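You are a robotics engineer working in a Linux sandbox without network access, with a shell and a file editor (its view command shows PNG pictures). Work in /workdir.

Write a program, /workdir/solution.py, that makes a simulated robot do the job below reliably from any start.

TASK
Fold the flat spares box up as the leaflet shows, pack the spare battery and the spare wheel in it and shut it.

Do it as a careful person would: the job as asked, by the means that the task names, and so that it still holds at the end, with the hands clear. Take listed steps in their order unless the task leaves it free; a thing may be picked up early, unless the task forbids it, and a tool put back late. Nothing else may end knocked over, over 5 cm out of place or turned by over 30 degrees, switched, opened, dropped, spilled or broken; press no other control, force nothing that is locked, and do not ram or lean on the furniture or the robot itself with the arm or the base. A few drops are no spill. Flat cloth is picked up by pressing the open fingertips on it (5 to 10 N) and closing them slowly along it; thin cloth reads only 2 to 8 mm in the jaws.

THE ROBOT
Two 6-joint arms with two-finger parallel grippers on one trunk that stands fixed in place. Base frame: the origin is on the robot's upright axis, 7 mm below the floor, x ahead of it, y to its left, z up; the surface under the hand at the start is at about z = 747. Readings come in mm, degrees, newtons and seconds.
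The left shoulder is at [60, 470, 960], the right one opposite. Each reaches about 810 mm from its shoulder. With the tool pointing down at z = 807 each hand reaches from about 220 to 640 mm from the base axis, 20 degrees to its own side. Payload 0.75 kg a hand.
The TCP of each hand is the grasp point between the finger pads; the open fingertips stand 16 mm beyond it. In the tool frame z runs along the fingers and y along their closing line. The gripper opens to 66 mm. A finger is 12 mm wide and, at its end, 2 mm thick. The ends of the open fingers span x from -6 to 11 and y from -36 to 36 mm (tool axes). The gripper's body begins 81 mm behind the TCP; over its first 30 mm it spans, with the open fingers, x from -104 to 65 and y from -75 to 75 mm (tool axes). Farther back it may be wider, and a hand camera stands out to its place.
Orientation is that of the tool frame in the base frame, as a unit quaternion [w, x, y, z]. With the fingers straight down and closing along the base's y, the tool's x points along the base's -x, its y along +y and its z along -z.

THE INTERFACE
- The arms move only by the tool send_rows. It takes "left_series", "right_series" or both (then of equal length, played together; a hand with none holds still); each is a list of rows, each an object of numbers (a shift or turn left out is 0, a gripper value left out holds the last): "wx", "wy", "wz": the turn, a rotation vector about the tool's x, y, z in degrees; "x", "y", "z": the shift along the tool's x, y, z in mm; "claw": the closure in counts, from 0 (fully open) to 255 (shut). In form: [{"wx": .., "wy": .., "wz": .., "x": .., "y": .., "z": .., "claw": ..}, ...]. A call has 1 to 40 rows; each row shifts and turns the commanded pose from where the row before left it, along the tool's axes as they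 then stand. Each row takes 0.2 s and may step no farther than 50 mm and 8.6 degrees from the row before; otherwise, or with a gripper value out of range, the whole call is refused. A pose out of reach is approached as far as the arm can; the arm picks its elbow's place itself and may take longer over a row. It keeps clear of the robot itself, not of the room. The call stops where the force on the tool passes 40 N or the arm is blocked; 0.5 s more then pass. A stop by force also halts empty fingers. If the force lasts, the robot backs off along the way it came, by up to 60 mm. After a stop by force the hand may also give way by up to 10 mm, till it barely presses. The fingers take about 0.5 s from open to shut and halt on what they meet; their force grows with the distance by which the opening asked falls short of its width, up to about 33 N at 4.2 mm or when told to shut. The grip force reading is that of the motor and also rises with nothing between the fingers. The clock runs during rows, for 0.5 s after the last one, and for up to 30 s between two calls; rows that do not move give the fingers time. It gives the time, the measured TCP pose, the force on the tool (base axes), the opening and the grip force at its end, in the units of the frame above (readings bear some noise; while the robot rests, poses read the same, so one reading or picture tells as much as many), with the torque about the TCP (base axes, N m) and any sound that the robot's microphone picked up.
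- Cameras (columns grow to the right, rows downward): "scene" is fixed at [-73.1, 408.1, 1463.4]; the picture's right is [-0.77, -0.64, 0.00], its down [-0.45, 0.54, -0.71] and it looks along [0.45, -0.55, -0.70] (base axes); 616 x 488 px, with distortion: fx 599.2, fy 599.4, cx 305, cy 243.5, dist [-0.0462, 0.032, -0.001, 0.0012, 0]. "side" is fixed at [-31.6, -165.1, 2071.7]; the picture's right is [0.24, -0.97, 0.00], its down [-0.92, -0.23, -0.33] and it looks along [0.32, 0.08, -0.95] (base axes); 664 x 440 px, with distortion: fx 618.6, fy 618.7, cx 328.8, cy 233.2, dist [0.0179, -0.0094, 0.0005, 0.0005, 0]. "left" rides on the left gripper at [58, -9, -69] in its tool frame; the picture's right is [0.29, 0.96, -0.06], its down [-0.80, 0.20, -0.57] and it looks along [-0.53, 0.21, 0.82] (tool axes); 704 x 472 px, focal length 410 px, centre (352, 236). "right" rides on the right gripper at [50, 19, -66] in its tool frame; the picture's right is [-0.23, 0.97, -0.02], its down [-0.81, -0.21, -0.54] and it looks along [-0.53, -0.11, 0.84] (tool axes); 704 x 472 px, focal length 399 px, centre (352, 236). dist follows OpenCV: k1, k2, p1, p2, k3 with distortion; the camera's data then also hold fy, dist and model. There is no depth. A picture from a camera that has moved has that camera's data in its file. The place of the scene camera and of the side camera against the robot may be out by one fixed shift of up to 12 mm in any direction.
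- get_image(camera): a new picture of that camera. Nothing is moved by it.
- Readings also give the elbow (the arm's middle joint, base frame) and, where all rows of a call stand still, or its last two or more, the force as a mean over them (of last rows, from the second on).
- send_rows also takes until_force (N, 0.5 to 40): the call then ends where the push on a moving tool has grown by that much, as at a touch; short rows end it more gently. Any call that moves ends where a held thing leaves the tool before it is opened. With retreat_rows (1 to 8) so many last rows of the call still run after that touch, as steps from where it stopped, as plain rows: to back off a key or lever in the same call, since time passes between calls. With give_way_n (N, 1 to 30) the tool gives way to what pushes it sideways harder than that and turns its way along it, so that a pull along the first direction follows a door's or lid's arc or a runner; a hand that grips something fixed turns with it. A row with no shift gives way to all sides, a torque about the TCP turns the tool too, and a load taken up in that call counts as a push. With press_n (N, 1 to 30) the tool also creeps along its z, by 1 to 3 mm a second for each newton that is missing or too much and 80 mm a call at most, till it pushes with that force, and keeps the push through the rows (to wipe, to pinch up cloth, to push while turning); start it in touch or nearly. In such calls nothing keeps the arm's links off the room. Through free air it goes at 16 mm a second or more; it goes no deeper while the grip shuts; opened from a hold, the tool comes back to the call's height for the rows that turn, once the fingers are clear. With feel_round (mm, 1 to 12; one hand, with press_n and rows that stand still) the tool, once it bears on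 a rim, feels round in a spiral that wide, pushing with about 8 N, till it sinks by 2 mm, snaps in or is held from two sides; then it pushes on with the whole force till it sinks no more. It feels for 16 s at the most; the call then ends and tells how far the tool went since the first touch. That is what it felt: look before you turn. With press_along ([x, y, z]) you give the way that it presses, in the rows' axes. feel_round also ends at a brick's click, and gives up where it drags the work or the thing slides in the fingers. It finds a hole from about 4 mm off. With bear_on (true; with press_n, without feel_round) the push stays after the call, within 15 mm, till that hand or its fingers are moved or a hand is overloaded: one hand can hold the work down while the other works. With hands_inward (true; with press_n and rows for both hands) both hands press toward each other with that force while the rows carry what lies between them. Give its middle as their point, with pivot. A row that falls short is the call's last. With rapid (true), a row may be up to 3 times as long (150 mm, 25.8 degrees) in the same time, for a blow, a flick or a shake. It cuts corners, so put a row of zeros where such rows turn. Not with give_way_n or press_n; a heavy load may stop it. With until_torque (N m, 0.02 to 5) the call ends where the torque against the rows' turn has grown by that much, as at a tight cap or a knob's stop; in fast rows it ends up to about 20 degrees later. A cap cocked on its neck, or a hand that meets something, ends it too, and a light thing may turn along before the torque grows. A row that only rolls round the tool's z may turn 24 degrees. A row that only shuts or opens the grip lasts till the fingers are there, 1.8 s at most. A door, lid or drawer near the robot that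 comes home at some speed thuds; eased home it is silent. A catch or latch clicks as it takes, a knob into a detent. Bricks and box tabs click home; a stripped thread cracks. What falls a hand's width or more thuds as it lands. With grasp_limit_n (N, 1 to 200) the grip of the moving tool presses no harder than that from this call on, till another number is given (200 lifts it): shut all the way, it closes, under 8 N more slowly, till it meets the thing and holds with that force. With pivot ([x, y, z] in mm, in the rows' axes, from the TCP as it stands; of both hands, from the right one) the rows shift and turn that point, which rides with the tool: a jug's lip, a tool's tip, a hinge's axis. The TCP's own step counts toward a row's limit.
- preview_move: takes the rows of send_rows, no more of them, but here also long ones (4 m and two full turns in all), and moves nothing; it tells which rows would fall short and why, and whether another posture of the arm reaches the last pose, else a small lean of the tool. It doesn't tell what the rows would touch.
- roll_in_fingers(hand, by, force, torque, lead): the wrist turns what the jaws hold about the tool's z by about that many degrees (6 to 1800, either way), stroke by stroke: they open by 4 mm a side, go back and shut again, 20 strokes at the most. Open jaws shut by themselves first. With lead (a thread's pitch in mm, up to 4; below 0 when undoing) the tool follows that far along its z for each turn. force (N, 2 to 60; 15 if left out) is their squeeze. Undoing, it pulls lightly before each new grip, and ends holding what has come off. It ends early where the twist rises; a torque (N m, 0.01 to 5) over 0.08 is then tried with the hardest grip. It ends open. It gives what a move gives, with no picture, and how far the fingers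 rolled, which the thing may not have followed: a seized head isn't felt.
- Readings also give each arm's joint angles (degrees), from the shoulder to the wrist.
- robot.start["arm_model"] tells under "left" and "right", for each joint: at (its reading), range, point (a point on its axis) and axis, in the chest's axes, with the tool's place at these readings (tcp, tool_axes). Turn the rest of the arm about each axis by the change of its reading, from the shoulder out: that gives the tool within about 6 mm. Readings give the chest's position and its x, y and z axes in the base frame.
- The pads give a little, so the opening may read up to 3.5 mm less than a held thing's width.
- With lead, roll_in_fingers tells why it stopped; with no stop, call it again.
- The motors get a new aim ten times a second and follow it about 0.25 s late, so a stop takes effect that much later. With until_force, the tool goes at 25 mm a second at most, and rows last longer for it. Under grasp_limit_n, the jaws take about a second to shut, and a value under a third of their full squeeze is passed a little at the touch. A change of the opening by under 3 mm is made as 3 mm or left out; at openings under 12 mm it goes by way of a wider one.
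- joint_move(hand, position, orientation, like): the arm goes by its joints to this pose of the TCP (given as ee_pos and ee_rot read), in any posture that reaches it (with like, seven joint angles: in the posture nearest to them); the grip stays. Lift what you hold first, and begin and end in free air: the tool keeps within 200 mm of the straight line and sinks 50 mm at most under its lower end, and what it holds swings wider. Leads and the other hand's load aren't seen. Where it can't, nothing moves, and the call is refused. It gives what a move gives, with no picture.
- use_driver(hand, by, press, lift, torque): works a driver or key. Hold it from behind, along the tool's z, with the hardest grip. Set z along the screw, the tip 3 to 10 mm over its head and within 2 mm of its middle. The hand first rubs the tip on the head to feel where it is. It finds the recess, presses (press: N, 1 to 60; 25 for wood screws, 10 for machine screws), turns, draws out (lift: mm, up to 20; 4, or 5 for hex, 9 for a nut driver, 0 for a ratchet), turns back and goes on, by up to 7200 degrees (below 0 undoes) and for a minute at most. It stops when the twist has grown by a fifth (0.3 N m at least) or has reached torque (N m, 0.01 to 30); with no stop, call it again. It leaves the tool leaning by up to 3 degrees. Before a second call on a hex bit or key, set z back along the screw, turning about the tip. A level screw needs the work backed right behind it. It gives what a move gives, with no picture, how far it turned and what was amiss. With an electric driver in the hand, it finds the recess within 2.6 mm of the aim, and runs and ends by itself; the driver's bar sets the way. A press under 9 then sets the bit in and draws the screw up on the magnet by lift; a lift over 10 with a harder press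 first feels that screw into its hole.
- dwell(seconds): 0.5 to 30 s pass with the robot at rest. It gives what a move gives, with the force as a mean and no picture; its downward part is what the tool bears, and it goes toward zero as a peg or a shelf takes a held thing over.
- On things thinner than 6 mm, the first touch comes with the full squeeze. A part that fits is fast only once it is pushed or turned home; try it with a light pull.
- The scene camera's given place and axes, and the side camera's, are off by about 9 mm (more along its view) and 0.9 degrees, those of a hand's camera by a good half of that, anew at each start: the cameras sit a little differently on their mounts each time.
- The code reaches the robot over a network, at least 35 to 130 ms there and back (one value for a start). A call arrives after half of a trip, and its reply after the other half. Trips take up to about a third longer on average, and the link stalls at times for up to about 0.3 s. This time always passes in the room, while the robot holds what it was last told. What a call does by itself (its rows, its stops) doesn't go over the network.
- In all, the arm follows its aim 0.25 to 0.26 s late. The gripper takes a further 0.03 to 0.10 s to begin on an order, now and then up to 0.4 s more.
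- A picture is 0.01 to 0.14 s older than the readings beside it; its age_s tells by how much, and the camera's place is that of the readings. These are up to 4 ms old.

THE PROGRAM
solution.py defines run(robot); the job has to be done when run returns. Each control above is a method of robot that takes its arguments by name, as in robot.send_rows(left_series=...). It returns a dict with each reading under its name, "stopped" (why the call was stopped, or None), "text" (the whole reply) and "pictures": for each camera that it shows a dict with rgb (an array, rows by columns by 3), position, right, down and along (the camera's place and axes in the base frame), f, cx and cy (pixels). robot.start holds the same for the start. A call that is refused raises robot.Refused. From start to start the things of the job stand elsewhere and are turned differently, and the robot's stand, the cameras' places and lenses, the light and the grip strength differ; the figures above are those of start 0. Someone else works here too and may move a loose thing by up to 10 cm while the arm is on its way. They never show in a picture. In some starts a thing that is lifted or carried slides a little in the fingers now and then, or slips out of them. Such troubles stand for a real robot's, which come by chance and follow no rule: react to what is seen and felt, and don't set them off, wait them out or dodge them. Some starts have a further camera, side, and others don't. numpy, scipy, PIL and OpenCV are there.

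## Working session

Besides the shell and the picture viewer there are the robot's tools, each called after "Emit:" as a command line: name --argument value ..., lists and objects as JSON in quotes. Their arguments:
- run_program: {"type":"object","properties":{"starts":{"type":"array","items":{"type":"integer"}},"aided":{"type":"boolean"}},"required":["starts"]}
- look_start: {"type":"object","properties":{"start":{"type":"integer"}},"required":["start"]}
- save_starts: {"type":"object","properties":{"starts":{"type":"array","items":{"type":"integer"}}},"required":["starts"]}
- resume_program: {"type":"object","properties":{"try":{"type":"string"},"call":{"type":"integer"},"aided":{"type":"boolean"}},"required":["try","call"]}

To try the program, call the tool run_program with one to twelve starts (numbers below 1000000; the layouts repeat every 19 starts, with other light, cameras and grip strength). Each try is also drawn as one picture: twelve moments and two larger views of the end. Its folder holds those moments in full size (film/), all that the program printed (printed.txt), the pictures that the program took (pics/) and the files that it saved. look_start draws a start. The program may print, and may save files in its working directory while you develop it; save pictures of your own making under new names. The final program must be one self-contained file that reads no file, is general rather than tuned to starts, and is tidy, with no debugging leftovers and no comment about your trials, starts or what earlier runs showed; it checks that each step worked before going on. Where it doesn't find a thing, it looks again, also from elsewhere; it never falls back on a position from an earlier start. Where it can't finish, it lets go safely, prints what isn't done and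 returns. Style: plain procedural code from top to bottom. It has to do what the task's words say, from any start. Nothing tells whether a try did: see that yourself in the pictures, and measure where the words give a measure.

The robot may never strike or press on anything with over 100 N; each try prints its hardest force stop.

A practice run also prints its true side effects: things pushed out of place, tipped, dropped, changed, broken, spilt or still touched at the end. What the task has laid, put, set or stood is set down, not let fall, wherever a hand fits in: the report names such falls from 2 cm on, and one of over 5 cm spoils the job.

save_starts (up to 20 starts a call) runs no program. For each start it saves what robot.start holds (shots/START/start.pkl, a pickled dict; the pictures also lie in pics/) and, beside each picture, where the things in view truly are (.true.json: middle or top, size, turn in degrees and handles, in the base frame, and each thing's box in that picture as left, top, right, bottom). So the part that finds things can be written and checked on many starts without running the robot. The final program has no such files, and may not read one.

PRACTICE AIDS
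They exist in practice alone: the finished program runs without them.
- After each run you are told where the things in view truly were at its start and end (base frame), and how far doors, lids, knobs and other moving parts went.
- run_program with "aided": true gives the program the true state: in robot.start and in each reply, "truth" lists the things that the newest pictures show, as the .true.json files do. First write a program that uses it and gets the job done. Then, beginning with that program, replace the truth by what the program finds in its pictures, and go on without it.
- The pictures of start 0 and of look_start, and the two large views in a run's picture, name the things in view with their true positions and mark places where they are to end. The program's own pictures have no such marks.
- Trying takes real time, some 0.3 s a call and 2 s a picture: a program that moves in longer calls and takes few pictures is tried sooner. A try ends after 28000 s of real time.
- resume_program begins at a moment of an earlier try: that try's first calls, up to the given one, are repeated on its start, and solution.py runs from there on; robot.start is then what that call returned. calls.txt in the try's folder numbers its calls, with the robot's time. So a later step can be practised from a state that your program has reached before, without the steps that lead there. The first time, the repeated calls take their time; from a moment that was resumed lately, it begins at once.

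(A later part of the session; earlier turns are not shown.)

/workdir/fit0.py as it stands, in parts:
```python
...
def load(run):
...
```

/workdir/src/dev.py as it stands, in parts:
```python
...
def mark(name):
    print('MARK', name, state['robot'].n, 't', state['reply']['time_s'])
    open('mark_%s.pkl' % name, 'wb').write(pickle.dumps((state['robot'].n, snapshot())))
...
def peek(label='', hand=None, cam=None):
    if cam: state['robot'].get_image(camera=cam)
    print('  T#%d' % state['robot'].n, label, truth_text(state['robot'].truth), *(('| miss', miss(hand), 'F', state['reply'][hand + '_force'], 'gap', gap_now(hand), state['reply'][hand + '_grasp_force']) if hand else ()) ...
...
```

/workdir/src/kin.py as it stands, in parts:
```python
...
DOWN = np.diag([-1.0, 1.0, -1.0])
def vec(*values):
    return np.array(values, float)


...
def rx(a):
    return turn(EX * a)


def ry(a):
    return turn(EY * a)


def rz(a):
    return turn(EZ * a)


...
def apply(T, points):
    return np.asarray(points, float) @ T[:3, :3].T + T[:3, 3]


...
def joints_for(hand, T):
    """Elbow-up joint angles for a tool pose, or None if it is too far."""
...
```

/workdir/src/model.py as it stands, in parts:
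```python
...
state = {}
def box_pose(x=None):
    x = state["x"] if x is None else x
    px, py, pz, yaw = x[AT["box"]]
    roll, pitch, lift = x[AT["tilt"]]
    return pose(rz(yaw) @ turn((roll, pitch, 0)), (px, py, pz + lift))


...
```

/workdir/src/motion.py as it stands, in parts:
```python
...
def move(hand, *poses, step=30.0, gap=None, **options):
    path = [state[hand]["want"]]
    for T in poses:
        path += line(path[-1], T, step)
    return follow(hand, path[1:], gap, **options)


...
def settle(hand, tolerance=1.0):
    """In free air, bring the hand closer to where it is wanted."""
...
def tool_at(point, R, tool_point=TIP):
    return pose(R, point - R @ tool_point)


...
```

```bash
cd /workdir && cat build.py && cat src/kin.py src/model.py src/motion.py
```

```text
import sys,base64,zlib,pickle,os
# build.py expfile [markfile]
parts=['kin','model','motion','vision']+[p for p in('work',) if os.path.exists(f'src/{p}.py')]+['dev',sys.argv[1]]
s=''.join(open(f'src/{p}.py').read() for p in parts)
r=None
if len(sys.argv)>2:
    b=open(sys.argv[2],'rb').read(); r=base64.b64encode(zlib.compress(b)).decode(); print('resume at call',pickle.loads(b)[0])
open('solution.py','w').write(s+f'\nRESUME={r!r}\nFROM={(sys.argv[2].split("mark_")[1][:-4] if r else None)!r}\n')
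import numpy as np
import cv2
from scipy.spatial.transform import Rotation

HANDS = ("left", "right")
MIRROR = {"left": -1.0, "right": 1.0}
SHOULDER = {"left": np.array([60.0, 470.0, 960.0]), "right": np.array([60.0, -470.0, 960.0])}
UPPER_ARM = np.array([59.55, 0.0, 300.0])
FOREARM = 300.0
WRIST_TO_TCP = 199.8
JOINT_LOW = np.array([-175.0, -30.0, 27.0, -175.0, -105.0, -175.0])
JOINT_HIGH = np.array([175.0, 70.0, 178.0, 175.0, 126.0, 175.0])
EX, EY, EZ = np.eye(3)
DOWN = np.diag([-1.0, 1.0, -1.0])


def vec(*values):
    return np.array(values, float)


def unit(v):
    return v / np.linalg.norm(v)


def turn(rotvec):
    """Rotation matrix of a rotation vector in degrees."""
    return cv2.Rodrigues(np.radians(np.asarray(rotvec, float)))[0]


def turn_vector(R):
    return Rotation.from_matrix(R).as_rotvec(degrees=True)


def rx(a):
    return turn(EX * a)


def ry(a):
    return turn(EY * a)


def rz(a):
    return turn(EZ * a)


def pose(R=np.eye(3), p=(0.0, 0.0, 0.0)):
    T = np.eye(4)
    T[:3, :3] = R
    T[:3, 3] = p
    return T


def inv(T):
    return pose(T[:3, :3].T, -T[:3, :3].T @ T[:3, 3])


def apply(T, points):
    return np.asarray(points, float) @ T[:3, :3].T + T[:3, 3]


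def about(point, rotvec):
    """The motion that turns about an axis through a point."""
    R = turn(rotvec)
    return pose(R, point - R @ point)


def arm_chain(hand, q):
    """Tool pose, joint axes and points on them for six joint angles."""
    s = MIRROR[hand]
    R1 = rz(s * q[0])
    elbow = SHOULDER[hand] + R1 @ ry(q[1]) @ UPPER_ARM
    R3 = R1 @ ry(q[1] + q[2])
    wrist = elbow + FOREARM * R3[:, 2]
    R5 = R3 @ rz(s * q[3]) @ ry(q[4])
    R6 = R5 @ rz(s * q[5])
    axes = np.array([s * EZ, R1[:, 1], R1[:, 1], s * R3[:, 2], R5[:, 1], s * R5[:, 2]])
    points = np.array([SHOULDER[hand], SHOULDER[hand], elbow, wrist, wrist, wrist])
    return pose(R6, wrist + WRIST_TO_TCP * R6[:, 2]), axes, points


def joints_for(hand, T):
    """Elbow-up joint angles for a tool pose, or None if it is too far."""
    s = MIRROR[hand]
    w = T[:3, 3] - WRIST_TO_TCP * T[:3, 2] - SHOULDER[hand]
    reach, upper = np.linalg.norm(w), np.linalg.norm(UPPER_ARM)
    if reach >= upper + FOREARM:
        return None
    azimuth = np.degrees(np.arctan2(w[1], w[0]))
    slope = np.degrees(np.arctan2(np.hypot(w[0], w[1]), w[2]))
    a = np.degrees(np.arccos((upper ** 2 + reach ** 2 - FOREARM ** 2) / (2 * upper * reach)))
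    b = np.degrees(np.arccos((FOREARM ** 2 + reach ** 2 - upper ** 2) / (2 * FOREARM * reach)))
    shoulder = slope - a - np.degrees(np.arctan2(UPPER_ARM[0], UPPER_ARM[2]))
    W = (rz(azimuth) @ ry(slope + b)).T @ T[:3, :3]
    roll, bend, spin = np.degrees([np.arctan2(W[1, 2], W[0, 2]), np.arccos(np.clip(W[2, 2], -1, 1)),
                                   np.arctan2(W[2, 1], -W[2, 0])])
    return vec(s * azimuth, shoulder, slope + b - shoulder, s * roll, bend, s * spin)


def reachable(hand, T, margin=3.0):
    q = joints_for(hand, T)
    return q is not None and bool(np.all(q > JOINT_LOW + margin) and np.all(q < JOINT_HIGH - margin))


def read_pose(reply, hand):
    w, x, y, z = reply[hand + "_ee_rot"]
    return pose(Rotation.from_quat([x, y, z, w]).as_matrix(), reply[hand + "_ee_pos"])


# ---------------------------------------------------------------- the box and the fingers
# Box frame: origin under the middle of the floor panel, y toward the front wall, z up.

CARD = 3.0


def both_sides(half):
    return half + [(-x, y) for x, y in reversed(half)]


def make_panels():
    """name -> (parent, point on the crease, way that the flat panel points, outline)."""
    panels = {
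        "floor": (None, (0, 0), EY, both_sides([(91.5, 96.6), (91.5, -96.6)])),
        "front": ("floor", (0, 96.6), EY, both_sides([(93, 144.6), (93, 101), (91.3, 96.6)])),
        "rim": ("front", (0, 144.6), EY, both_sides([(88.7, 151.3), (88.7, 144.6)])),
        "inner": ("rim", (0, 151.3), EY, both_sides(
            [(32.8, 197.4), (34.8, 200.4), (65.9, 200.4), (67.9, 197.4), (85.8, 197.4), (88.7, 151.3)])),
        "back": ("floor", (0, -96.6), -EY, both_sides([(91.5, -96.6), (91.5, -144.8)])),
        "lid": ("back", (0, -144.8), -EY, both_sides([(87.3, -144.8), (87.3, -328)])),
        "flap": ("lid", (0, -328), -EY, both_sides([(82.3, -328), (70.4, -367.4)])),
    }
    for side, s in (("near", -1), ("far", 1)):
        for name, parent, (x, y), out, outline in (
                ("side", "floor", (91.5, 0), s * EX, [(91.5, 93), (139.5, 93), (139.5, -93), (91.5, -93)]),
                ("front ear", side + " side", (116, 93), EY,
                 [(94.7, 93), (94.7, 153), (127.6, 153), (137.6, 133), (137.6, 93)]),
                ("back ear", side + " side", (116, -93), -EY,
                 [(137.6, -93), (137.6, -128.3), (127.6, -148.6), (94.7, -148.6), (94.7, -93)]),
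                ("wing", "lid", (87.3, -236), s * EX,
                 [(87.3, -150.3), (94.4, -152), (102.2, -157), (109.6, -164.7), (118, -177.1), (126.9, -194.6),
                  (126.9, -305.6), (87.3, -321.2)])):
            panels[side + " " + name] = (parent, (s * x, y), out, [(s * u, v) for u, v in outline][::s])
    return {name: (parent, vec(*point, CARD / 2), out, np.array(outline, float))
            for name, (parent, point, out, outline) in panels.items()}


PANELS = make_panels()
CREASES = list(PANELS)[1:]
SLOTS = [np.array([(s * 32.1, 87.8), (s * 68.6, 87.8), (s * 68.6, 92.3), (s * 32.1, 92.3)][::s]) for s in (1, -1)]


def inside(outline, points):
    a, b = outline, np.roll(outline, -1, 0)
    x, y = points[:, :1], points[:, 1:2]
    crossing = a[:, 0] + (y - a[:, 1]) * (b[:, 0] - a[:, 0]) / (b[:, 1] - a[:, 1] + 1e-9)
    return (((a[:, 1] > y) != (b[:, 1] > y)) & (x < crossing)).sum(1) % 2 == 1


def make_edge_points():
    """Points along all outlines: panel number, place, outward normal, and whether the card is cut there."""
    rows = []
    for number, outline in [*enumerate(p[3] for p in PANELS.values()), (0, SLOTS[0]), (0, SLOTS[1])]:
        for a, b in zip(outline, np.roll(outline, -1, 0)):
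            count = int(np.linalg.norm(b - a) / 4)
            along = unit(b - a)
            rows += [(number, *(a + (b - a) * (k + 0.5) / count), 0, -along[1], along[0], 0) for k in range(count)]
    rows = np.array(rows)
    beyond = rows[:, 1:3] + 0.8 * rows[:, 4:6]
    joined = np.any([inside(p[3], beyond) & (rows[:, 0] != k) for k, p in enumerate(PANELS.values())], axis=0)
    return rows[:, 0].astype(int), rows[:, 1:4], rows[:, 4:7], ~joined


EDGE_PANEL, EDGE_POINT, EDGE_NORMAL, EDGE_CUT = make_edge_points()

TIP = vec(3.4, 0.0, 16.2)
FINGER = np.array([(-1.6, 0, 16.2), (8.4, 0, 16.2), (-1.6, 1.5, 16.2), (8.4, 1.5, 16.2),
                   (-16.6, 4.2, -25), (15.3, 4.2, -25), (-16.6, 20.1, -25), (16.4, 20.1, -25)])
OPEN = 66.0


def panel_poses(box, angles):
    """For each panel, the map from its place in the flat blank to the room."""
    poses = {"floor": box}
    for name, angle in zip(CREASES, angles):
        parent, point, out, _ = PANELS[name]
        poses[name] = poses[parent] @ about(point, vec(out[1], -out[0], 0) * angle)
    return poses


# ---------------------------------------------------------------- what is known
# One Gaussian estimate holds the box, its creases, and the errors of the joints and the cameras.

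def make_layout():
    spreads = {"box": [100, 100, 12, 30], "tilt": [0.01] * 3, "shake": [0.1] * 3 + [0.4] * 3}
    spreads.update({name: [0.01] for name in CREASES})
    for hand in HANDS:
        spreads[hand + " joints"] = [1.0, 0.6, 0.6, 2.5, 1.5, 3.0]
        spreads[hand] = [0.5] * 3 + [6.0] * 3
    for camera in ("scene", "side"):
        spreads[camera] = [1.0] * 3 + [12.0] * 3
    ends = np.cumsum([len(s) for s in spreads.values()])
    places = {name: np.arange(end - len(s), end) for (name, s), end in zip(spreads.items(), ends)}
    return places, np.concatenate(list(spreads.values()))


AT, SPREAD = make_layout()
AT_CREASES = np.concatenate([AT[name] for name in CREASES])
state = {}


def box_pose(x=None):
    x = state["x"] if x is None else x
    px, py, pz, yaw = x[AT["box"]]
    roll, pitch, lift = x[AT["tilt"]]
    return pose(rz(yaw) @ turn((roll, pitch, 0)), (px, py, pz + lift))


def panels_now(x=None):
    x = state["x"] if x is None else x
    return panel_poses(box_pose(x), x[AT_CREASES])


def angle(name):
    return float(state["x"][AT[name][0]])


def table_z():
    return state["x"][AT["box"][2]]


def loosen(name, spread):
    """Note that a part of the estimate may have changed by about so much."""
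    state["P"][AT[name], AT[name]] += np.square(spread)


def expect(name, value, spread):
    state["x"][AT[name]] = value
    loosen(name, spread)


def true_tool(hand, read, joints, x):
    """Where the tool is, given where it is read."""
    return arm_chain(hand, joints + x[AT[hand + " joints"]])[0] @ inv(arm_chain(hand, joints)[0]) @ read


def read_joints(hand):
    return np.delete(state["reply"][hand + "_joint angles"], 2)


def tool_now(hand):
    return true_tool(hand, read_pose(state["reply"], hand), read_joints(hand), state["x"])


def gap_now(hand):
    return state["reply"][hand + "_finger_gap"]


# ---------------------------------------------------------------- moving
# The joints stick and sag, so each aim is set beyond the wanted angle by the joint's dead band.

def gravity_load(hand, q):
    T, axes, points = arm_chain(hand, q)
    masses = ((1, 0.3 * points[1] + 0.7 * points[2]), (2, 0.45 * points[2] + 0.55 * points[3]),
              (5, apply(T, (-8, 0, -110))))
    return sum(0.00785 * (np.cross(p - points, -EZ) * axes).sum(1) * (np.arange(6) <= link) for link, p in masses)


def between(T0, T1, t, point=TIP):
    """The pose a part t of the way, with a point of the tool going straight."""
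    R = T0[:3, :3] @ turn(turn_vector(T0[:3, :3].T @ T1[:3, :3]) * t)
    return pose(R, apply(T0, point) * (1 - t) + apply(T1, point) * t - R @ point)


def line(T0, T1, step):
    swing = np.linalg.norm(turn_vector(T0[:3, :3].T @ T1[:3, :3]))
    length = np.linalg.norm(apply(T1, TIP) - apply(T0, TIP))
    count = int(max(1, np.ceil(length / step), np.ceil(swing / min(6.0, step * 0.7))))
    return [between(T0, T1, (k + 1) / count) for k in range(count)]


def aim_for(hand, q):
    arm = state[hand]
    load = gravity_load(hand, q)
    band = vec(0.14, 0.42, 0.28, 0.08, 0.16, 0.16) + vec(0, 0.09, 0.04, 0, 0, 0) * np.abs(load)
    band[:3] += arm["trim"][:3]
    return arm_chain(hand, q - state["x"][AT[hand + " joints"]] - (0.15 + arm["trim"][3]) * load + band * arm["way"])[0]


def aims_for(hand, path, from_reading):
    """The poses to command so that the tool truly follows the path."""
    arm = state[hand]
    at = joints_for(hand, tool_now(hand) if from_reading else arm["want"])
    aims = []
    for T in path:
        q = joints_for(hand, T)
        if q is None or at is None:
            raise RuntimeError("the %s hand cannot reach its work" % hand)
        moves = np.abs(q - at) > 0.04
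        arm["way"] = np.where(moves, np.sign(q - at), arm["way"])
        at = np.where(moves, q, at)
        aims.append(aim_for(hand, q))
    return aims


def rows_to(hand, aim, gap):
    arm = state[hand]
    step = inv(arm["aim"]) @ aim
    count = int(max(np.linalg.norm(step[:3, 3]) / 48, np.linalg.norm(turn_vector(step[:3, :3])) / 8.4)) + 1
    rows, start = [], arm["aim"]
    for k in range(count):
        T = between(start, aim, (k + 1) / count, np.zeros(3))
        step = inv(arm["aim"]) @ T
        values = [*step[:3, 3], *turn_vector(step[:3, :3]), np.clip(255 * (1 - gap / OPEN), 0, 255)]
        rows.append(dict(zip(("x", "y", "z", "wx", "wy", "wz", "claw"), map(float, values))))
        arm["aim"] = T
    return rows


def follow(hand, path, gap=None, from_reading=False, **options):
    """Move a hand through true poses, one to a row. gap is one opening or one for each pose."""
    arm = state[hand]
    gaps = np.broadcast_to(arm["gap"] if gap is None else gap, len(path))
    rows = [row for aim, g in zip(aims_for(hand, path, from_reading), gaps) for row in rows_to(hand, aim, g)]
    arm["want"], arm["gap"] = path[-1], float(gaps[-1])
    for k in range(0, len(rows), 40):
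        state["reply"] = state["robot"].send_rows(**{hand + "_series": rows[k:k + 40]}, **options)
        if state["reply"]["stopped"] or "out of reach" in state["reply"]["text"]:
            print("STOPPED", state["reply"]["stopped"])
            arm.update(aim=read_pose(state["reply"], hand), want=tool_now(hand))
            arm["doubt"] += np.diag([8.0] * 3 + [1.0] * 3 + [0.0] * 4) ** 2
            return False
    return True


def move(hand, *poses, step=30.0, gap=None, **options):
    path = [state[hand]["want"]]
    for T in poses:
        path += line(path[-1], T, step)
    return follow(hand, path[1:], gap, **options)


def miss(hand):
    return apply(tool_now(hand), TIP) - apply(state[hand]["want"], TIP)


def learn(hand):
    """From where the hand came to rest in free air, correct what is known of its command, dead bands and sag."""
    arm, T = state[hand], tool_now(hand)
    q = joints_for(hand, arm["want"])
    _, axes, points = arm_chain(hand, q)
    J = np.vstack([np.radians(np.cross(axes, T[:3, 3] - points)).T, axes.T])
    error = np.r_[T[:3, 3] - arm["want"][:3, 3], turn_vector(T[:3, :3] @ arm["want"][:3, :3].T)]
    H = np.c_[np.eye(6), -(J * arm["way"])[:, :3], J @ gravity_load(hand, q)]
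    P = arm["doubt"] + np.diag([0.5] * 3 + [0.05] * 3 + [0.005, 0.02, 0.01, 0.002]) ** 2
    gain = P @ H.T @ np.linalg.inv(H @ P @ H.T + np.diag([0.7] * 3 + [0.2] * 3) ** 2)
    change = gain @ error
    arm["doubt"] = P - gain @ H @ P
    arm["aim"] = pose(turn(change[3:6]) @ arm["aim"][:3, :3], arm["aim"][:3, 3] + change[:3])
    arm["trim"] = np.clip(arm["trim"] + change[6:], [-0.1, -0.4, -0.3, -0.06], [0.15, 0.4, 0.3, 0.06])


def settle(hand, tolerance=1.0):
    """In free air, bring the hand closer to where it is wanted."""
    for _ in range(4):
        learn(hand)
        if np.abs(miss(hand)).max() < tolerance:
            break
        follow(hand, [state[hand]["want"]] * 2, from_reading=True)


def tool_at(point, R, tool_point=TIP):
    return pose(R, point - R @ tool_point)


def rest_pose(hand):
    return pose(DOWN, (340, -MIRROR[hand] * 420, 1040))


def begin(robot):
    start = robot.start
    state.update(robot=robot, reply=start, x=np.zeros(len(SPREAD)), P=np.diag(SPREAD ** 2),
                 fixed=[name for name in ("scene", "side") if name in start["pictures"]])
    state["x"][AT["box"][2]] = 742.0
    for hand in HANDS:
        T = read_pose(start, hand)
        state[hand] = dict(aim=pose(DOWN, T[:3, 3] + 6.5 * EZ), want=T, way=np.zeros(6), trim=np.zeros(4), gap=OPEN,
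                           doubt=np.diag([2.0] * 3 + [0.2] * 3 + [0.03, 0.15, 0.08, 0.02]) ** 2,
                           mount=inv(T) @ given_camera(start["pictures"][hand]))
```

```bash
cd /workdir && cat src/vision.py src/dev.py src/exp3.py; ls src runs; cat runs/006_start10/calls.txt | tail -30
```

```text
# ---------------------------------------------------------------- seeing

def given_camera(picture):
    u, _, v = np.linalg.svd(np.array([picture["right"], picture["down"], picture["along"]], float).T)
    return pose(u @ v, picture["position"])


def camera_mount(view, x):
    error = x[AT[view["name"]]]
    return pose(turn(error[:3]), error[3:]) @ view["mount"]


def camera_pose(view, x):
    name, shake = view["name"], x[AT["shake"]]
    if name not in HANDS:
        error = x[AT[name]]
        return view["given"] @ pose(turn(error[:3]), error[3:])
    tool = true_tool(name, view["given"] @ inv(view["mount"]), view["joints"], x)
    return tool @ pose(turn(shake[:3]), shake[3:]) @ camera_mount(view, x)


def project(view, camera, points):
    p = (points - camera[:3, 3]) @ camera[:3, :3]
    depth = np.maximum(p[..., 2], 1.0)
    u, v = p[..., 0] / depth, p[..., 1] / depth
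    if "dist" in view:
        k1, k2, p1, p2, k3 = view["dist"]
        r2 = np.minimum(u * u + v * v, 1.0)
        radial = 1 + r2 * (k1 + r2 * (k2 + r2 * k3))
        u, v = (u * radial + 2 * p1 * u * v + p2 * (r2 + 2 * u * u),
                v * radial + p1 * (r2 + 2 * v * v) + 2 * p2 * u * v)
    return np.stack([u * view["f"] + view["cx"] - 0.5, v * view.get("fy", view["f"]) + view["cy"] - 0.5], -1)


def sample(image, pixels):
    """The image at pixels given as a grid; 0 outside the picture."""
    return cv2.remap(image, np.clip(pixels, -9, 9999).astype(np.float32), None, cv2.INTER_LINEAR)


def finger_corners(gap, side, length=1.0):
    corners = np.vstack([FINGER[:4], FINGER[:4] + (FINGER[4:] - FINGER[:4]) * length])
    return (corners + EY * gap / 2) * (1, side, 1)


def table_grid(step):
    return np.stack(np.meshgrid(np.arange(40, 800, step), np.arange(-800, 600, step), [table_z()],
                                indexing="ij"), -1)[:, :, 0]


def prepare(name, picture):
    """A picture with its colours set against the table's white and a mask of what the fingers leave free."""
    view = dict(picture, name=name, given=given_camera(picture))
    rgb = cv2.GaussianBlur(picture["rgb"].astype(np.float32), (0, 0), 0.7)
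    free = np.zeros(rgb.shape[:2], np.uint8)
    free[4:-4, 4:-4] = 1
    if name in HANDS:
        view.update(mount=state[name]["mount"], joints=read_joints(name), gap=gap_now(name))
        for side in (-1, 1):
            outline = project(view, camera_mount(view, state["x"]), finger_corners(view["gap"], side, 1.9))
            cv2.fillConvexPoly(free, cv2.convexHull(outline.astype(np.int32)), 0)
        free = cv2.erode(free, np.ones((9, 9)))
    view["free"] = free.astype(np.float32)
    pixels = project(view, camera_pose(view, state["x"]), table_grid(6))
    colours = sample(rgb, pixels)[sample(view["free"], pixels) > 0.99]
    if len(colours) < 50:
        colours = rgb[free > 0]
    light = colours[colours.sum(1) > 0.5 * np.percentile(colours.sum(1), 90)]
    white = np.median(light[light[:, 2] >= np.percentile(light[:, 2], 93)], axis=0)
    view["colour"] = rgb / np.maximum(white, 1)
    red, green, blue = np.moveaxis(view["colour"], 2, 0)
    view["yellow"] = (red + green) / 2 - blue
    view["light"] = view["colour"].max(2)
    tan = view["yellow"] / (view["light"] + 0.05)
    lit = (view["light"] > 0.3) * view["free"]
    view["card"] = np.clip((tan - 0.17) / 0.07, -1, 1) * lit * (green > 0.55 * red)
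    return view


def take(name):
    return prepare(name, state["robot"].get_image(camera=name)["pictures"][name])


def strongest_step(image, pixels, normals, reach):
    """Along each normal, where the image falls most steeply, and by how much."""
    offsets = np.arange(-reach - 1, reach + 1.1, 0.5)
    profile = sample(image, pixels[:, None] + normals[:, None] * offsets[:, None])
    fall = profile[:, :-2] - profile[:, 2:]
    best = fall.argmax(1)
    k, rows = np.clip(best, 1, fall.shape[1] - 2), np.arange(len(fall))
    a, b, c = fall[rows, k - 1], fall[rows, k], fall[rows, k + 1]
    shift = offsets[k + 1] + 0.25 * np.clip((c - a) / (2 * b - a - c + 1e-6), -1, 1)
    return pixels + normals * shift[:, None], b * (best == k)


def improve(x, residuals, places, scale, noise):
    """A robust Gauss-Newton step on the residuals and the present estimate; gives the new mean and covariance."""
    r = residuals(x)
    J = np.zeros((len(r), len(x)))
    for k in places:
        nudged = x.copy()
        nudged[k] += 0.02
        J[:, k] = (residuals(nudged) - r) / 0.02
    known = np.linalg.inv(state["P"])
    step = np.zeros(len(x))
    for _ in range(6):
        weights = 1 / (1 + ((r + J @ step) / scale) ** 2) / noise ** 2
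        H = known + J.T @ (J * weights[:, None])
        step = -np.linalg.solve(H, known @ (x - state["x"]) + J.T @ (weights * r))
    return x + step, np.linalg.inv(H)


def fit_fingers(view):
    """Find how the hand camera sits from the outline of the fingertips."""
    x, places = state["x"].copy(), AT[view["name"]]
    dark = -np.log(view["light"] + 0.3)
    points, ahead = [], []
    for side in (-1, 1):
        corners = finger_corners(view["gap"], side)
        outline = project(view, camera_mount(view, x), corners).astype(np.float32)
        hull = cv2.convexHull(outline, returnPoints=False).ravel()
        for a, b in zip(hull, np.roll(hull, -1)):
            count = 0 if min(a, b) > 3 else int(min(20, np.linalg.norm(outline[a] - outline[b]) / 4))
            points += [corners[a] + (corners[b] - corners[a]) * (k + 0.5) / count for k in range(count)]
            ahead += [unit(corners[b] - corners[a])] * count
    points, ahead = np.array(points), np.array(ahead)
    mount = camera_mount(view, x)
    along = project(view, mount, points + ahead) - project(view, mount, points)
    normals = along[:, ::-1] * (1, -1) / np.linalg.norm(along, axis=1)[:, None]
    spread = min(4.0, np.sqrt(np.diag(state["P"])[places[3:]]).max())
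    shifts = np.stack(np.meshgrid(*[np.linspace(-3.5, 3.5, 21) * spread] * 3), -1).reshape(-1, 3)
    pixels = project(view, mount, points - shifts[:, None])
    limit = np.array(dark.shape[::-1]) - 1
    contrast = sample(dark, np.clip(pixels - 5 * normals, 0, limit)) - sample(dark, np.clip(pixels + 5 * normals, 0, limit))
    x[places[3:]] += shifts[np.minimum(contrast, 0.3).sum(1).argmax()]
    for reach in (10, 6, 3, 3):
        found, strength = strongest_step(dark, project(view, camera_mount(view, x), points), normals, reach)
        good = (strength > 0.04) & np.all((found > 3) & (found < limit - 3), axis=1)

        def residuals(y):
            return ((project(view, camera_mount(view, y), points) - found) * normals).sum(1)[good]

        x, P = improve(x, residuals, places, reach / 4, 2.0)
    quality = np.sum(np.abs(residuals(x)) < 1.2) / len(points)
    if quality > 0.6:
        state.update(x=x, P=P)
    return quality


def edge_points(x, chosen, heights):
    T = np.array(list(panels_now(x).values()))[EDGE_PANEL[chosen]]
    points = np.einsum("nij,nj->ni", T[:, :3, :3], EDGE_POINT[chosen] + np.outer(heights, EZ)) + T[:, :3, 3]
    return points, np.einsum("nij,nj->ni", T[:, :3, :3], EDGE_NORMAL[chosen]), T[:, :3, 2]


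def picture_normals(view, camera, points, outward, up):
    pixels = project(view, camera, points)
    along = project(view, camera, points + np.cross(outward, up)) - pixels
    normals = along[:, ::-1] * (1, -1) / (np.linalg.norm(along, axis=1)[:, None] + 1e-9)
    side = ((project(view, camera, points + outward) - pixels) * normals).sum(1)
    return pixels, normals * np.sign(side)[:, None]


def find_blank(views):
    """Search the whole table for the outline of the flat blank; gives how well it matches."""
    step = 5
    grid = table_grid(step)
    seen = sum(sample(v["card"], project(v, camera_pose(v, state["x"]), grid)) for v in views)
    seen = cv2.copyMakeBorder(np.clip(seen, -1, 1), 85, 85, 85, 85, cv2.BORDER_CONSTANT)
    best = (-np.inf,)
    for yaw in range(-180, 180, 3):
        shape = np.zeros((171, 171), np.float32)
        for _, _, _, outline in PANELS.values():
            corners = outline @ rz(yaw)[:2, :2].T / step + 85
            cv2.fillPoly(shape, [np.round(corners[:, ::-1]).astype(np.int32)], 1)
        match = cv2.matchTemplate(seen, 2 * shape - cv2.dilate(shape, np.ones((11, 11))), cv2.TM_CCORR)
        cell = np.unravel_index(match.argmax(), match.shape)
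        best = max(best, (match.max() / shape.sum(), *grid[cell], yaw))
    expect("box", best[1:], [30, 30, 0, 8])
    return best[0]


def fit_flat(view, shift, swing):
    x = state["x"].copy()
    camera = camera_pose(view, x)
    chosen = np.flatnonzero(EDGE_CUT)
    heights = np.full(len(chosen), CARD)
    points, outward, up = edge_points(x, chosen[::2], heights[::2])
    shifts = np.stack(np.meshgrid(*[np.arange(-shift, shift + 1, 3.0)] * 2, [0.0]), -1).reshape(-1, 1, 3)
    best = (-np.inf,)
    for yaw in np.arange(-swing, swing + 0.1, 1.5):
        T = about(box_pose(x)[:3, 3], EZ * yaw)
        on, off = (sample(view["card"], project(view, camera, apply(T, points + d * outward) + shifts)) for d in (-5, 5))
        score = np.minimum(on, -off).clip(0).sum(1) + np.minimum(on, 0).sum(1)
        best = max(best, (score.max(), *shifts[score.argmax(), 0], yaw))
    x[AT["box"]] += best[1:]
    name = view["name"]
    places = np.concatenate([AT[n] for n in ["box", name] + ([name + " joints", "shake"] if name in HANDS else [])])
    for reach in (12, 8, 5, 3, 2) if name in HANDS else (5, 3, 2):
        pixels, normals = picture_normals(view, camera_pose(view, x), *edge_points(x, chosen, heights))
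        found, strength = strongest_step(view["yellow"], pixels, normals, reach)
        shown = sample(view["free"], pixels[None])[0] > 0.99
        good = shown & (strength > 0.03)

        def residuals(y):
            pixels = project(view, camera_pose(view, y), edge_points(y, chosen[good], heights[good])[0])
            return ((pixels - found[good]) * normals[good]).sum(1)

        x, P = improve(x, residuals, places, reach / 4, 1.0)
    hits = np.sum(np.abs(residuals(x)) < 0.8)
    print("fit", name, hits, shown.sum(), np.round(best[1:], 1), x[AT["box"]].round(1), x[AT["shake"]].round(2))
    if hits > max(40, 0.3 * shown.sum()):
        shake = AT["shake"]
        x[shake], P[shake], P[:, shake] = 0, 0, 0
        P[shake, shake] = SPREAD[shake] ** 2
        state.update(x=x, P=P)
        return True
    return False


# ---- development harness
import pickle, base64, traceback, zlib
np.set_printoptions(suppress=True, linewidth=200, precision=1)
LOG = []
class Spy:
    def __init__(s, robot, n=0):
        s.r, s.n, s.start, s.Refused, s.truth = robot, n, robot.start, robot.Refused, {}
    def __getattr__(s, name):
        def call(**a):
            s.n += 1
            r = getattr(s.r, name)(**a)
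            if 'truth' in r: s.truth = {t['name']: t for t in r['truth']}
            if name == 'get_image':
                LOG.append(dict(n=s.n, name=a['camera'], pic=r['pictures'][a['camera']], truth=s.truth, state=snapshot()))
            for l in r['text'].split('\n'):
                if name != 'get_image' and not l.startswith(('left_', 'right_', 'left joints', 'right joints', 'chest', 'time_s', 'truth')) and name != 'preview_move': print('   #%d' % s.n, l[:200])
            return r
        return call
def snapshot():
    return pickle.dumps({k: v for k, v in state.items() if k != 'robot' and k != 'reply'} | {'reply': {k: v for k, v in state['reply'].items() if k not in ('pictures', 'truth')}})
def mark(name):
    print('MARK', name, state['robot'].n, 't', state['reply']['time_s'])
    open('mark_%s.pkl' % name, 'wb').write(pickle.dumps((state['robot'].n, snapshot())))
TRUE = {'front wall': 'front', 'wall top': 'rim', 'inner wall': 'inner', 'back wall': 'back', 'lid': 'lid', 'lid flap': 'flap'}
for a_, b_ in (('right', 'near'), ('left', 'far')):
    TRUE.update({a_ + ' side': b_ + ' side', a_ + ' front ear': b_ + ' front ear', a_ + ' back ear': b_ + ' back ear', a_ + ' lid wing': b_ + ' wing'})
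def truth_text(T):
    b = T.get('flat spares box', {})
    return 'box %s %s tilt %s ' % (b.get('centre'), (b.get('yaw', 0)) % 360 - 180, b.get('tilt')) + ', '.join('%s %.0f' % (TRUE[k[16:]], t['now']) for k, t in T.items() if k[16:] in TRUE and abs(t['now']) > .5)
def peek(label='', hand=None, cam=None):
    if cam: state['robot'].get_image(camera=cam)
    print('  T#%d' % state['robot'].n, label, truth_text(state['robot'].truth), *(('| miss', miss(hand), 'F', state['reply'][hand + '_force'], 'gap', gap_now(hand), state['reply'][hand + '_grasp_force']) if hand else ()))
def run(robot):
    import sys, io
    out = sys.stdout; sys.stdout = open('out.txt', 'w')
    try:
        if RESUME:
            n, s = pickle.loads(zlib.decompress(base64.b64decode(RESUME)))
            state.update(pickle.loads(s)); state['robot'] = Spy(robot, n)
        else:
            begin(Spy(robot))
        main()
    except Exception:
        traceback.print_exc(file=sys.stdout)
    sys.stdout.close(); sys.stdout = out
    pickle.dump(LOG, open('log.pkl', 'wb'))

def view_pose(hand, target, R, distance):
    mount = state[hand]["mount"]
    return pose(R, target - R @ (mount[:3, 3] + unit(mount[:3, 2] - 0.15 * mount[:3, 1]) * distance))
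def calibrate():
    S = state['robot'].start
    views = [prepare(n, S['pictures'][n]) for n in state['fixed']]
    print('blank', find_blank(views), state['x'][AT['box']])
    for h in HANDS: print('fingers', fit_fingers(prepare(h, S['pictures'][h])), state['x'][AT[h]])
    for v in views: fit_flat(v, 30, 4.5)
    for h, o in (('right', 'left'), ('left', 'right')):
        move(o, rest_pose(o)); settle(o)
        s = MIRROR[h]
        for k, (lean, pitch, yaw, dist) in enumerate(((15, 20, 0, 330), (25, 0, 80, 300), (35, 10, 0, 240), (20, -25, -150, 280), (0, 0, -80, 300))):
            target = apply(box_pose(), (0, -20 if h == 'right' else 90, 0))
            T = view_pose(h, target, rx(s * lean) @ ry(pitch) @ rz(-s * yaw) @ DOWN, dist)
            while not reachable(h, T, 5): T[:3, 3] -= 10 * s * EY
            move(h, T); m = miss(h); settle(h); print('miss', m, miss(h), state[h]['trim'].round(2).tolist())
            v = take(h); fit_fingers(v); fit_flat(v, 45 if k < 2 else 15, 7.5 if k < 2 else 3)
        print(h, state['x'][AT[h + ' joints']].round(2).tolist(), state['x'][AT[h]].round(2).tolist())
    move('left', rest_pose('left'))
    for n in state['fixed']: fit_flat(take(n), 3, 0)
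    move('right', tool_at(apply(box_pose(), (-100, -30, 120)), rz(90) @ DOWN))
    mark('cal')
def main():
    if not RESUME: calibrate()
    h = 'right'; B = box_pose()
    R = B[:3, :3] @ rz(90) @ DOWN
    # press test on the floor panel
    move(h, tool_at(apply(B, (0, 0, 15)), R)); settle(h, .6)
    for z in (8, 5, 3, 1, -2, -5, -8, -12, -8, -4, 0, 3, 6, 15):
        move(h, tool_at(apply(B, (0, 0, z)), R), step=3)
        print(z, apply(inv(B) @ tool_now(h), TIP), state['reply'][h + '_force'])
    for x in range(270, 150, -15):
        for yaw in (0, 90, 180):
            T = tool_at(vec(x, -200, table_z() + 5), rz(yaw - .1) @ DOWN); d = inv(state[h]['aim']) @ T
            r = state['robot'].preview_move(right_series=[dict(zip(("x", "y", "z", "wx", "wy", "wz"), map(float, [*d[:3, 3], *turn_vector(d[:3, :3])])))])
            print(x, yaw, r['text'][:250])
runs:
002_start0
003_start10
003_start4
004_start10
004_start21
004_start4
005_start10
006_start10

src:
dev.py
exp1.py
exp2.py
exp3.py
kin.py
model.py
motion.py
vision.py
58 89.4 s send_rows
59 90.4 s send_rows
60 91.5 s send_rows
61 92.3 s send_rows
62 93.2 s send_rows
63 94.4 s send_rows
64 94.5 s preview_move
65 94.7 s preview_move
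66 94.8 s preview_move
67 94.9 s preview_move
68 95.0 s preview_move
69 95.2 s preview_move
70 95.3 s preview_move
71 95.5 s preview_move
72 95.6 s preview_move
73 95.7 s preview_move
74 95.8 s preview_move
75 96.0 s preview_move
76 96.1 s preview_move
77 96.2 s preview_move
78 96.3 s preview_move
79 96.5 s preview_move
80 96.6 s preview_move
81 96.7 s preview_move
82 96.9 s preview_move
83 97.0 s preview_move
84 97.1 s preview_move
85 97.2 s preview_move
86 97.4 s preview_move
87 97.5 s preview_move
```

View /workdir/start0/pics/000_scene.png

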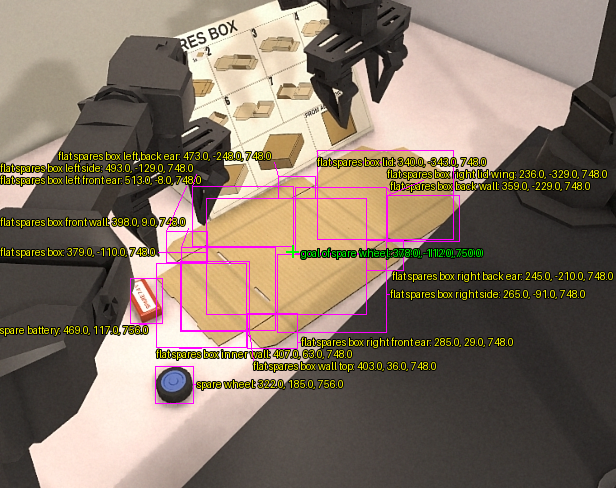

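```bash
cd /workdir && ls shots/10 shots/10/pics runs/006_start10 runs/006_start10/film; python3 -c "
import json
t=json.load(open('shots/10/pics/000_scene.true.json'))
print(json.dumps(t)[:3500])"; cat mont.py
```

```text
runs/006_start10:
calls.txt
film
film.png
log.pkl
mark_cal.pkl
out.txt
pics
printed.txt
solution.py

runs/006_start10/film:
00_0s.png
01_15s.png
02_21s.png
03_33s.png
04_39s.png
05_52s.png
06_58s.png
07_72s.png
08_72s.png
09_83s.png
10_88s.png
11_98s.png

shots/10:
pics
start.pkl

shots/10/pics:
000_left.json
000_left.png
000_left.true.json
000_right.json
000_right.png
000_right.true.json
000_scene.json
000_scene.png
000_scene.true.json
000_side.json
000_side.png
000_side.true.json
{"time_s": 0.0, "things": [{"name": "flat spares box", "centre": [390.0, -187.0, 735.0], "size": [183.0, 193.0, 3.0], "yaw": 179.0, "tilt": 0, "foot_top_z": [734.0, 737.0], "box": [208, 201, 355, 315]}, {"name": "spare battery", "centre": [449.0, 105.0, 743.0], "size": [70.0, 34.0, 19.0], "yaw": -31.0, "tilt": 0, "foot_top_z": [734.0, 753.0], "box": [225, 134, 262, 153]}, {"name": "flat spares box inside", "top": [390.0, -189.0, 737.0], "size": [156.0, 156.0], "yaw": 179.0}, {"name": "spare wheel", "centre": [343.0, 54.0, 743.0], "size": [53.0, 53.0, 17.0], "yaw": -85.0, "tilt": 0, "foot_top_z": [734.0, 751.0], "box": [188, 163, 217, 187]}, {"name": "flat spares box right side", "centre": [274.0, -185.0, 735.0], "moves": "turns", "axis": [0.02, 1.0, 0.0], "pivot": [298.0, -186.0, 735.0], "now": 0.0, "shut_open": [90.0, 0.0], "box": [183, 235, 250, 327]}, {"name": "flat spares box right front ear", "centre": [276.0, -63.0, 735.0], "handles": [[281.0, -40.0, 735.0]], "moves": "turns", "axis": [1.0, -0.02, 0.0], "pivot": [275.0, -92.0, 735.0], "now": -0.0, "shut_open": [90.0,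 0.0], "box": [176, 213, 207, 243]}, {"name": "flat spares box front wall", "centre": [392.0, -66.0, 735.0], "moves": "turns", "axis": [1.0, -0.02, 0.0], "pivot": [391.0, -90.0, 735.0], "now": -0.0, "shut_open": [90.0, 0.0], "box": [198, 184, 303, 234]}, {"name": "flat spares box wall top", "centre": [392.0, -39.0, 735.0], "moves": "turns", "axis": [1.0, -0.02, 0.0], "pivot": [392.0, -42.0, 735.0], "now": -0.0, "shut_open": [90.0, 0.0], "box": [200, 184, 290, 215]}, {"name": "flat spares box right back ear", "centre": [272.0, -305.0, 735.0], "handles": [[276.0, -326.0, 735.0]], "moves": "turns", "axis": [-1.0, 0.02, 0.0], "pivot": [272.0, -278.0, 735.0], "now": 0.0, "shut_open": [90.0, 0.0], "box": [222, 314, 263, 352]}, {"name": "flat spares box back wall", "centre": [388.0, -308.0, 735.0], "moves": "turns", "axis": [-1.0, 0.02, 0.0], "pivot": [388.0, -284.0, 735.0], "now": -0.0, "shut_open": [90.0, 0.0], "box": [251, 274, 370, 340]}, {"name": "flat spares box inner wall", "centre": [392.0, -12.0, 735.0], "handles": [[393.0, 4.0, 735.0]], "moves": "turns", "axis": [1.0, -0.02, 0.0], "pivot": [392.0, -36.0, 735.0], "now": 0.0, "shut_open": [90.0, 0.0], "box": [193, 170, 289, 213]}, {"name": "flat spares box left side", "centre": [505.0, -189.0, 735.0], "moves": "turns", "axis": [-0.02, -1.0, 0.0], "pivot": [481.0, -189.0, 735.0], "now": 0.0, "shut_open": [90.0, 0.0], "box": [304, 194, 379, 273]}, {"name": "flat spares box left front ear", "centre": [507.0, -66.0, 735.0], "handles": [[498.0, -44.0, 735.0]], "moves": "turns", "axis": [1.0, -0.02, 0.0], "pivot": [507.0, -96.0, 735.0], "now": -0.0, "shut_open": [90.0, 0.0], "box": [292, 177, 326, 202]}, {"name": "flat spares box left back ear", "centre": [503.0, -309.0, 735.0], "handles": [[493.0, -329.0, 735.0]], "moves": "turns",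 "axis": [-1.0, 0.02, 0.0], "pivot": [504.0, -282.0, 735.0], "now": 0.0, "shut_open": [90.0, 0.0], "box": [356, 263, 391, 297]}, {"name": "flat spares box right lid wing", "centre": [280.0, -425.0, 735.0], "handles": [[267.0, -436.0, 735.0]], "moves": "turns", "axis": [0.02, 1.0, 0.0], "pivot": [299.0, -422.0, 735.0], "now": 0.0, "shut_open": [90.0, 0.0], "box": [254, 341, 320, 444]}, {"name": "flat spares box lid", "centre": [386.0, -423.0, 735.0], "moves": "turns", "axis": [-1.0, 0.02, 0.0], "pivot": [387.0, -332.0, 735.0], "now": 0.0, "shut_open": [90.0, 0.0], "box": [266, 296, 434, 445]}]}
import sys
from PIL import Image, ImageDraw
# usage: mont.py out cols scale [-r] files
out,cols,sc=sys.argv[1],int(sys.argv[2]),float(sys.argv[3]); fs=sys.argv[4:]
rot=fs[0]=='-r'
if rot: fs=fs[1:]
ims=[]
for f in fs:
    im=Image.open(f).convert('RGB')
    if rot and ('left' in f or 'right' in f): im=im.rotate(180)
    im=im.resize((int(im.width*sc),int(im.height*sc)),Image.LANCZOS)
    ImageDraw.Draw(im).text((3,3),f.split('/')[-1],fill=(0,255,0)); ims.append(im)
w=max(i.width for i in ims);h=max(i.height for i in ims)
W=Image.new('RGB',(w*cols,h*((len(ims)+cols-1)//cols)))
for i,im in enumerate(ims): W.paste(im,(w*(i%cols),h*(i//cols)))
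W.save(out)
```

```bash
cd /workdir && python3 - <<'E'
s=open('src/exp3.py').read()
open('src/cal.py','w').write(s[:s.index('def main')])
b=open('build.py').read().replace("['dev',sys.argv[1]]","['dev','cal',sys.argv[1]]")
open('build.py','w').write(b)
E
cat > src/exp4.py <<'E'
def main():
    B = box_pose(); RB = B[:3, :3]
    L, h = 'left', 'right'
    move(h, tool_at(apply(B, (-110, -60, 60)), RB @ rx(15) @ rz(90) @ DOWN))
    RL = RB @ rx(-40) @ rz(90) @ DOWN
    print(joints_for(L, tool_at(apply(B, (30, 70, 3)), RL)))
    move(L, tool_at(apply(B, (30, 120, 100)), RL), tool_at(apply(B, (30, 70, 12)), RL), gap=40); settle(L)
    move(L, tool_at(apply(B, (30, 70, -3)), RL), step=4); peek('hold', L)
    R = RB @ ry(-4) @ rx(15) @ rz(90) @ DOWN
    side = np.sign(R[:, 1] @ -RB[:, 0])
    low = vec(-1.6 if R[2, 0] > 0 else 8.4, side * 33, 16.2)
    at = lambda x, z, R=R: tool_at(apply(B, (x, -40, z)), R, low)
    move(h, at(-146, 8)); settle(h, .6)
    move(h, at(-146, 0.3), step=3); peek('down', h)
    move(h, at(-136, 0.3), step=3); peek('push', h)
    for a in (5, 10, 20, 30):
        move(h, at(-91.5 - 43 * np.cos(np.radians(a)), 43 * np.sin(np.radians(a))), step=3); peek('lift %d' % a, h)
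    peek('pic', h, 'right')
    mark('lifted')
    def arc(a, r=38):
        a = np.radians(a); return at(-91.5 - r * np.cos(a) - 1.5 * np.sin(a), 1.5 + r * np.sin(a) - 1.5 * np.cos(a))
    for top in (60, 90, 110, 130, 150):
        move(h, *[arc(a) for a in range(30, top + 1, 10)], step=8); peek('fold %d' % top, h)
        move(h, *[arc(a) for a in range(top, 19, -10)], step=8); peek('back', h)
    peek('pic', h, 'right')
    state['robot'].dwell(seconds=10); peek('later', h, 'scene')
E
python3 build.py exp4 runs/006_start10/mark_cal.pkl
```

```text
resume at call 45
```

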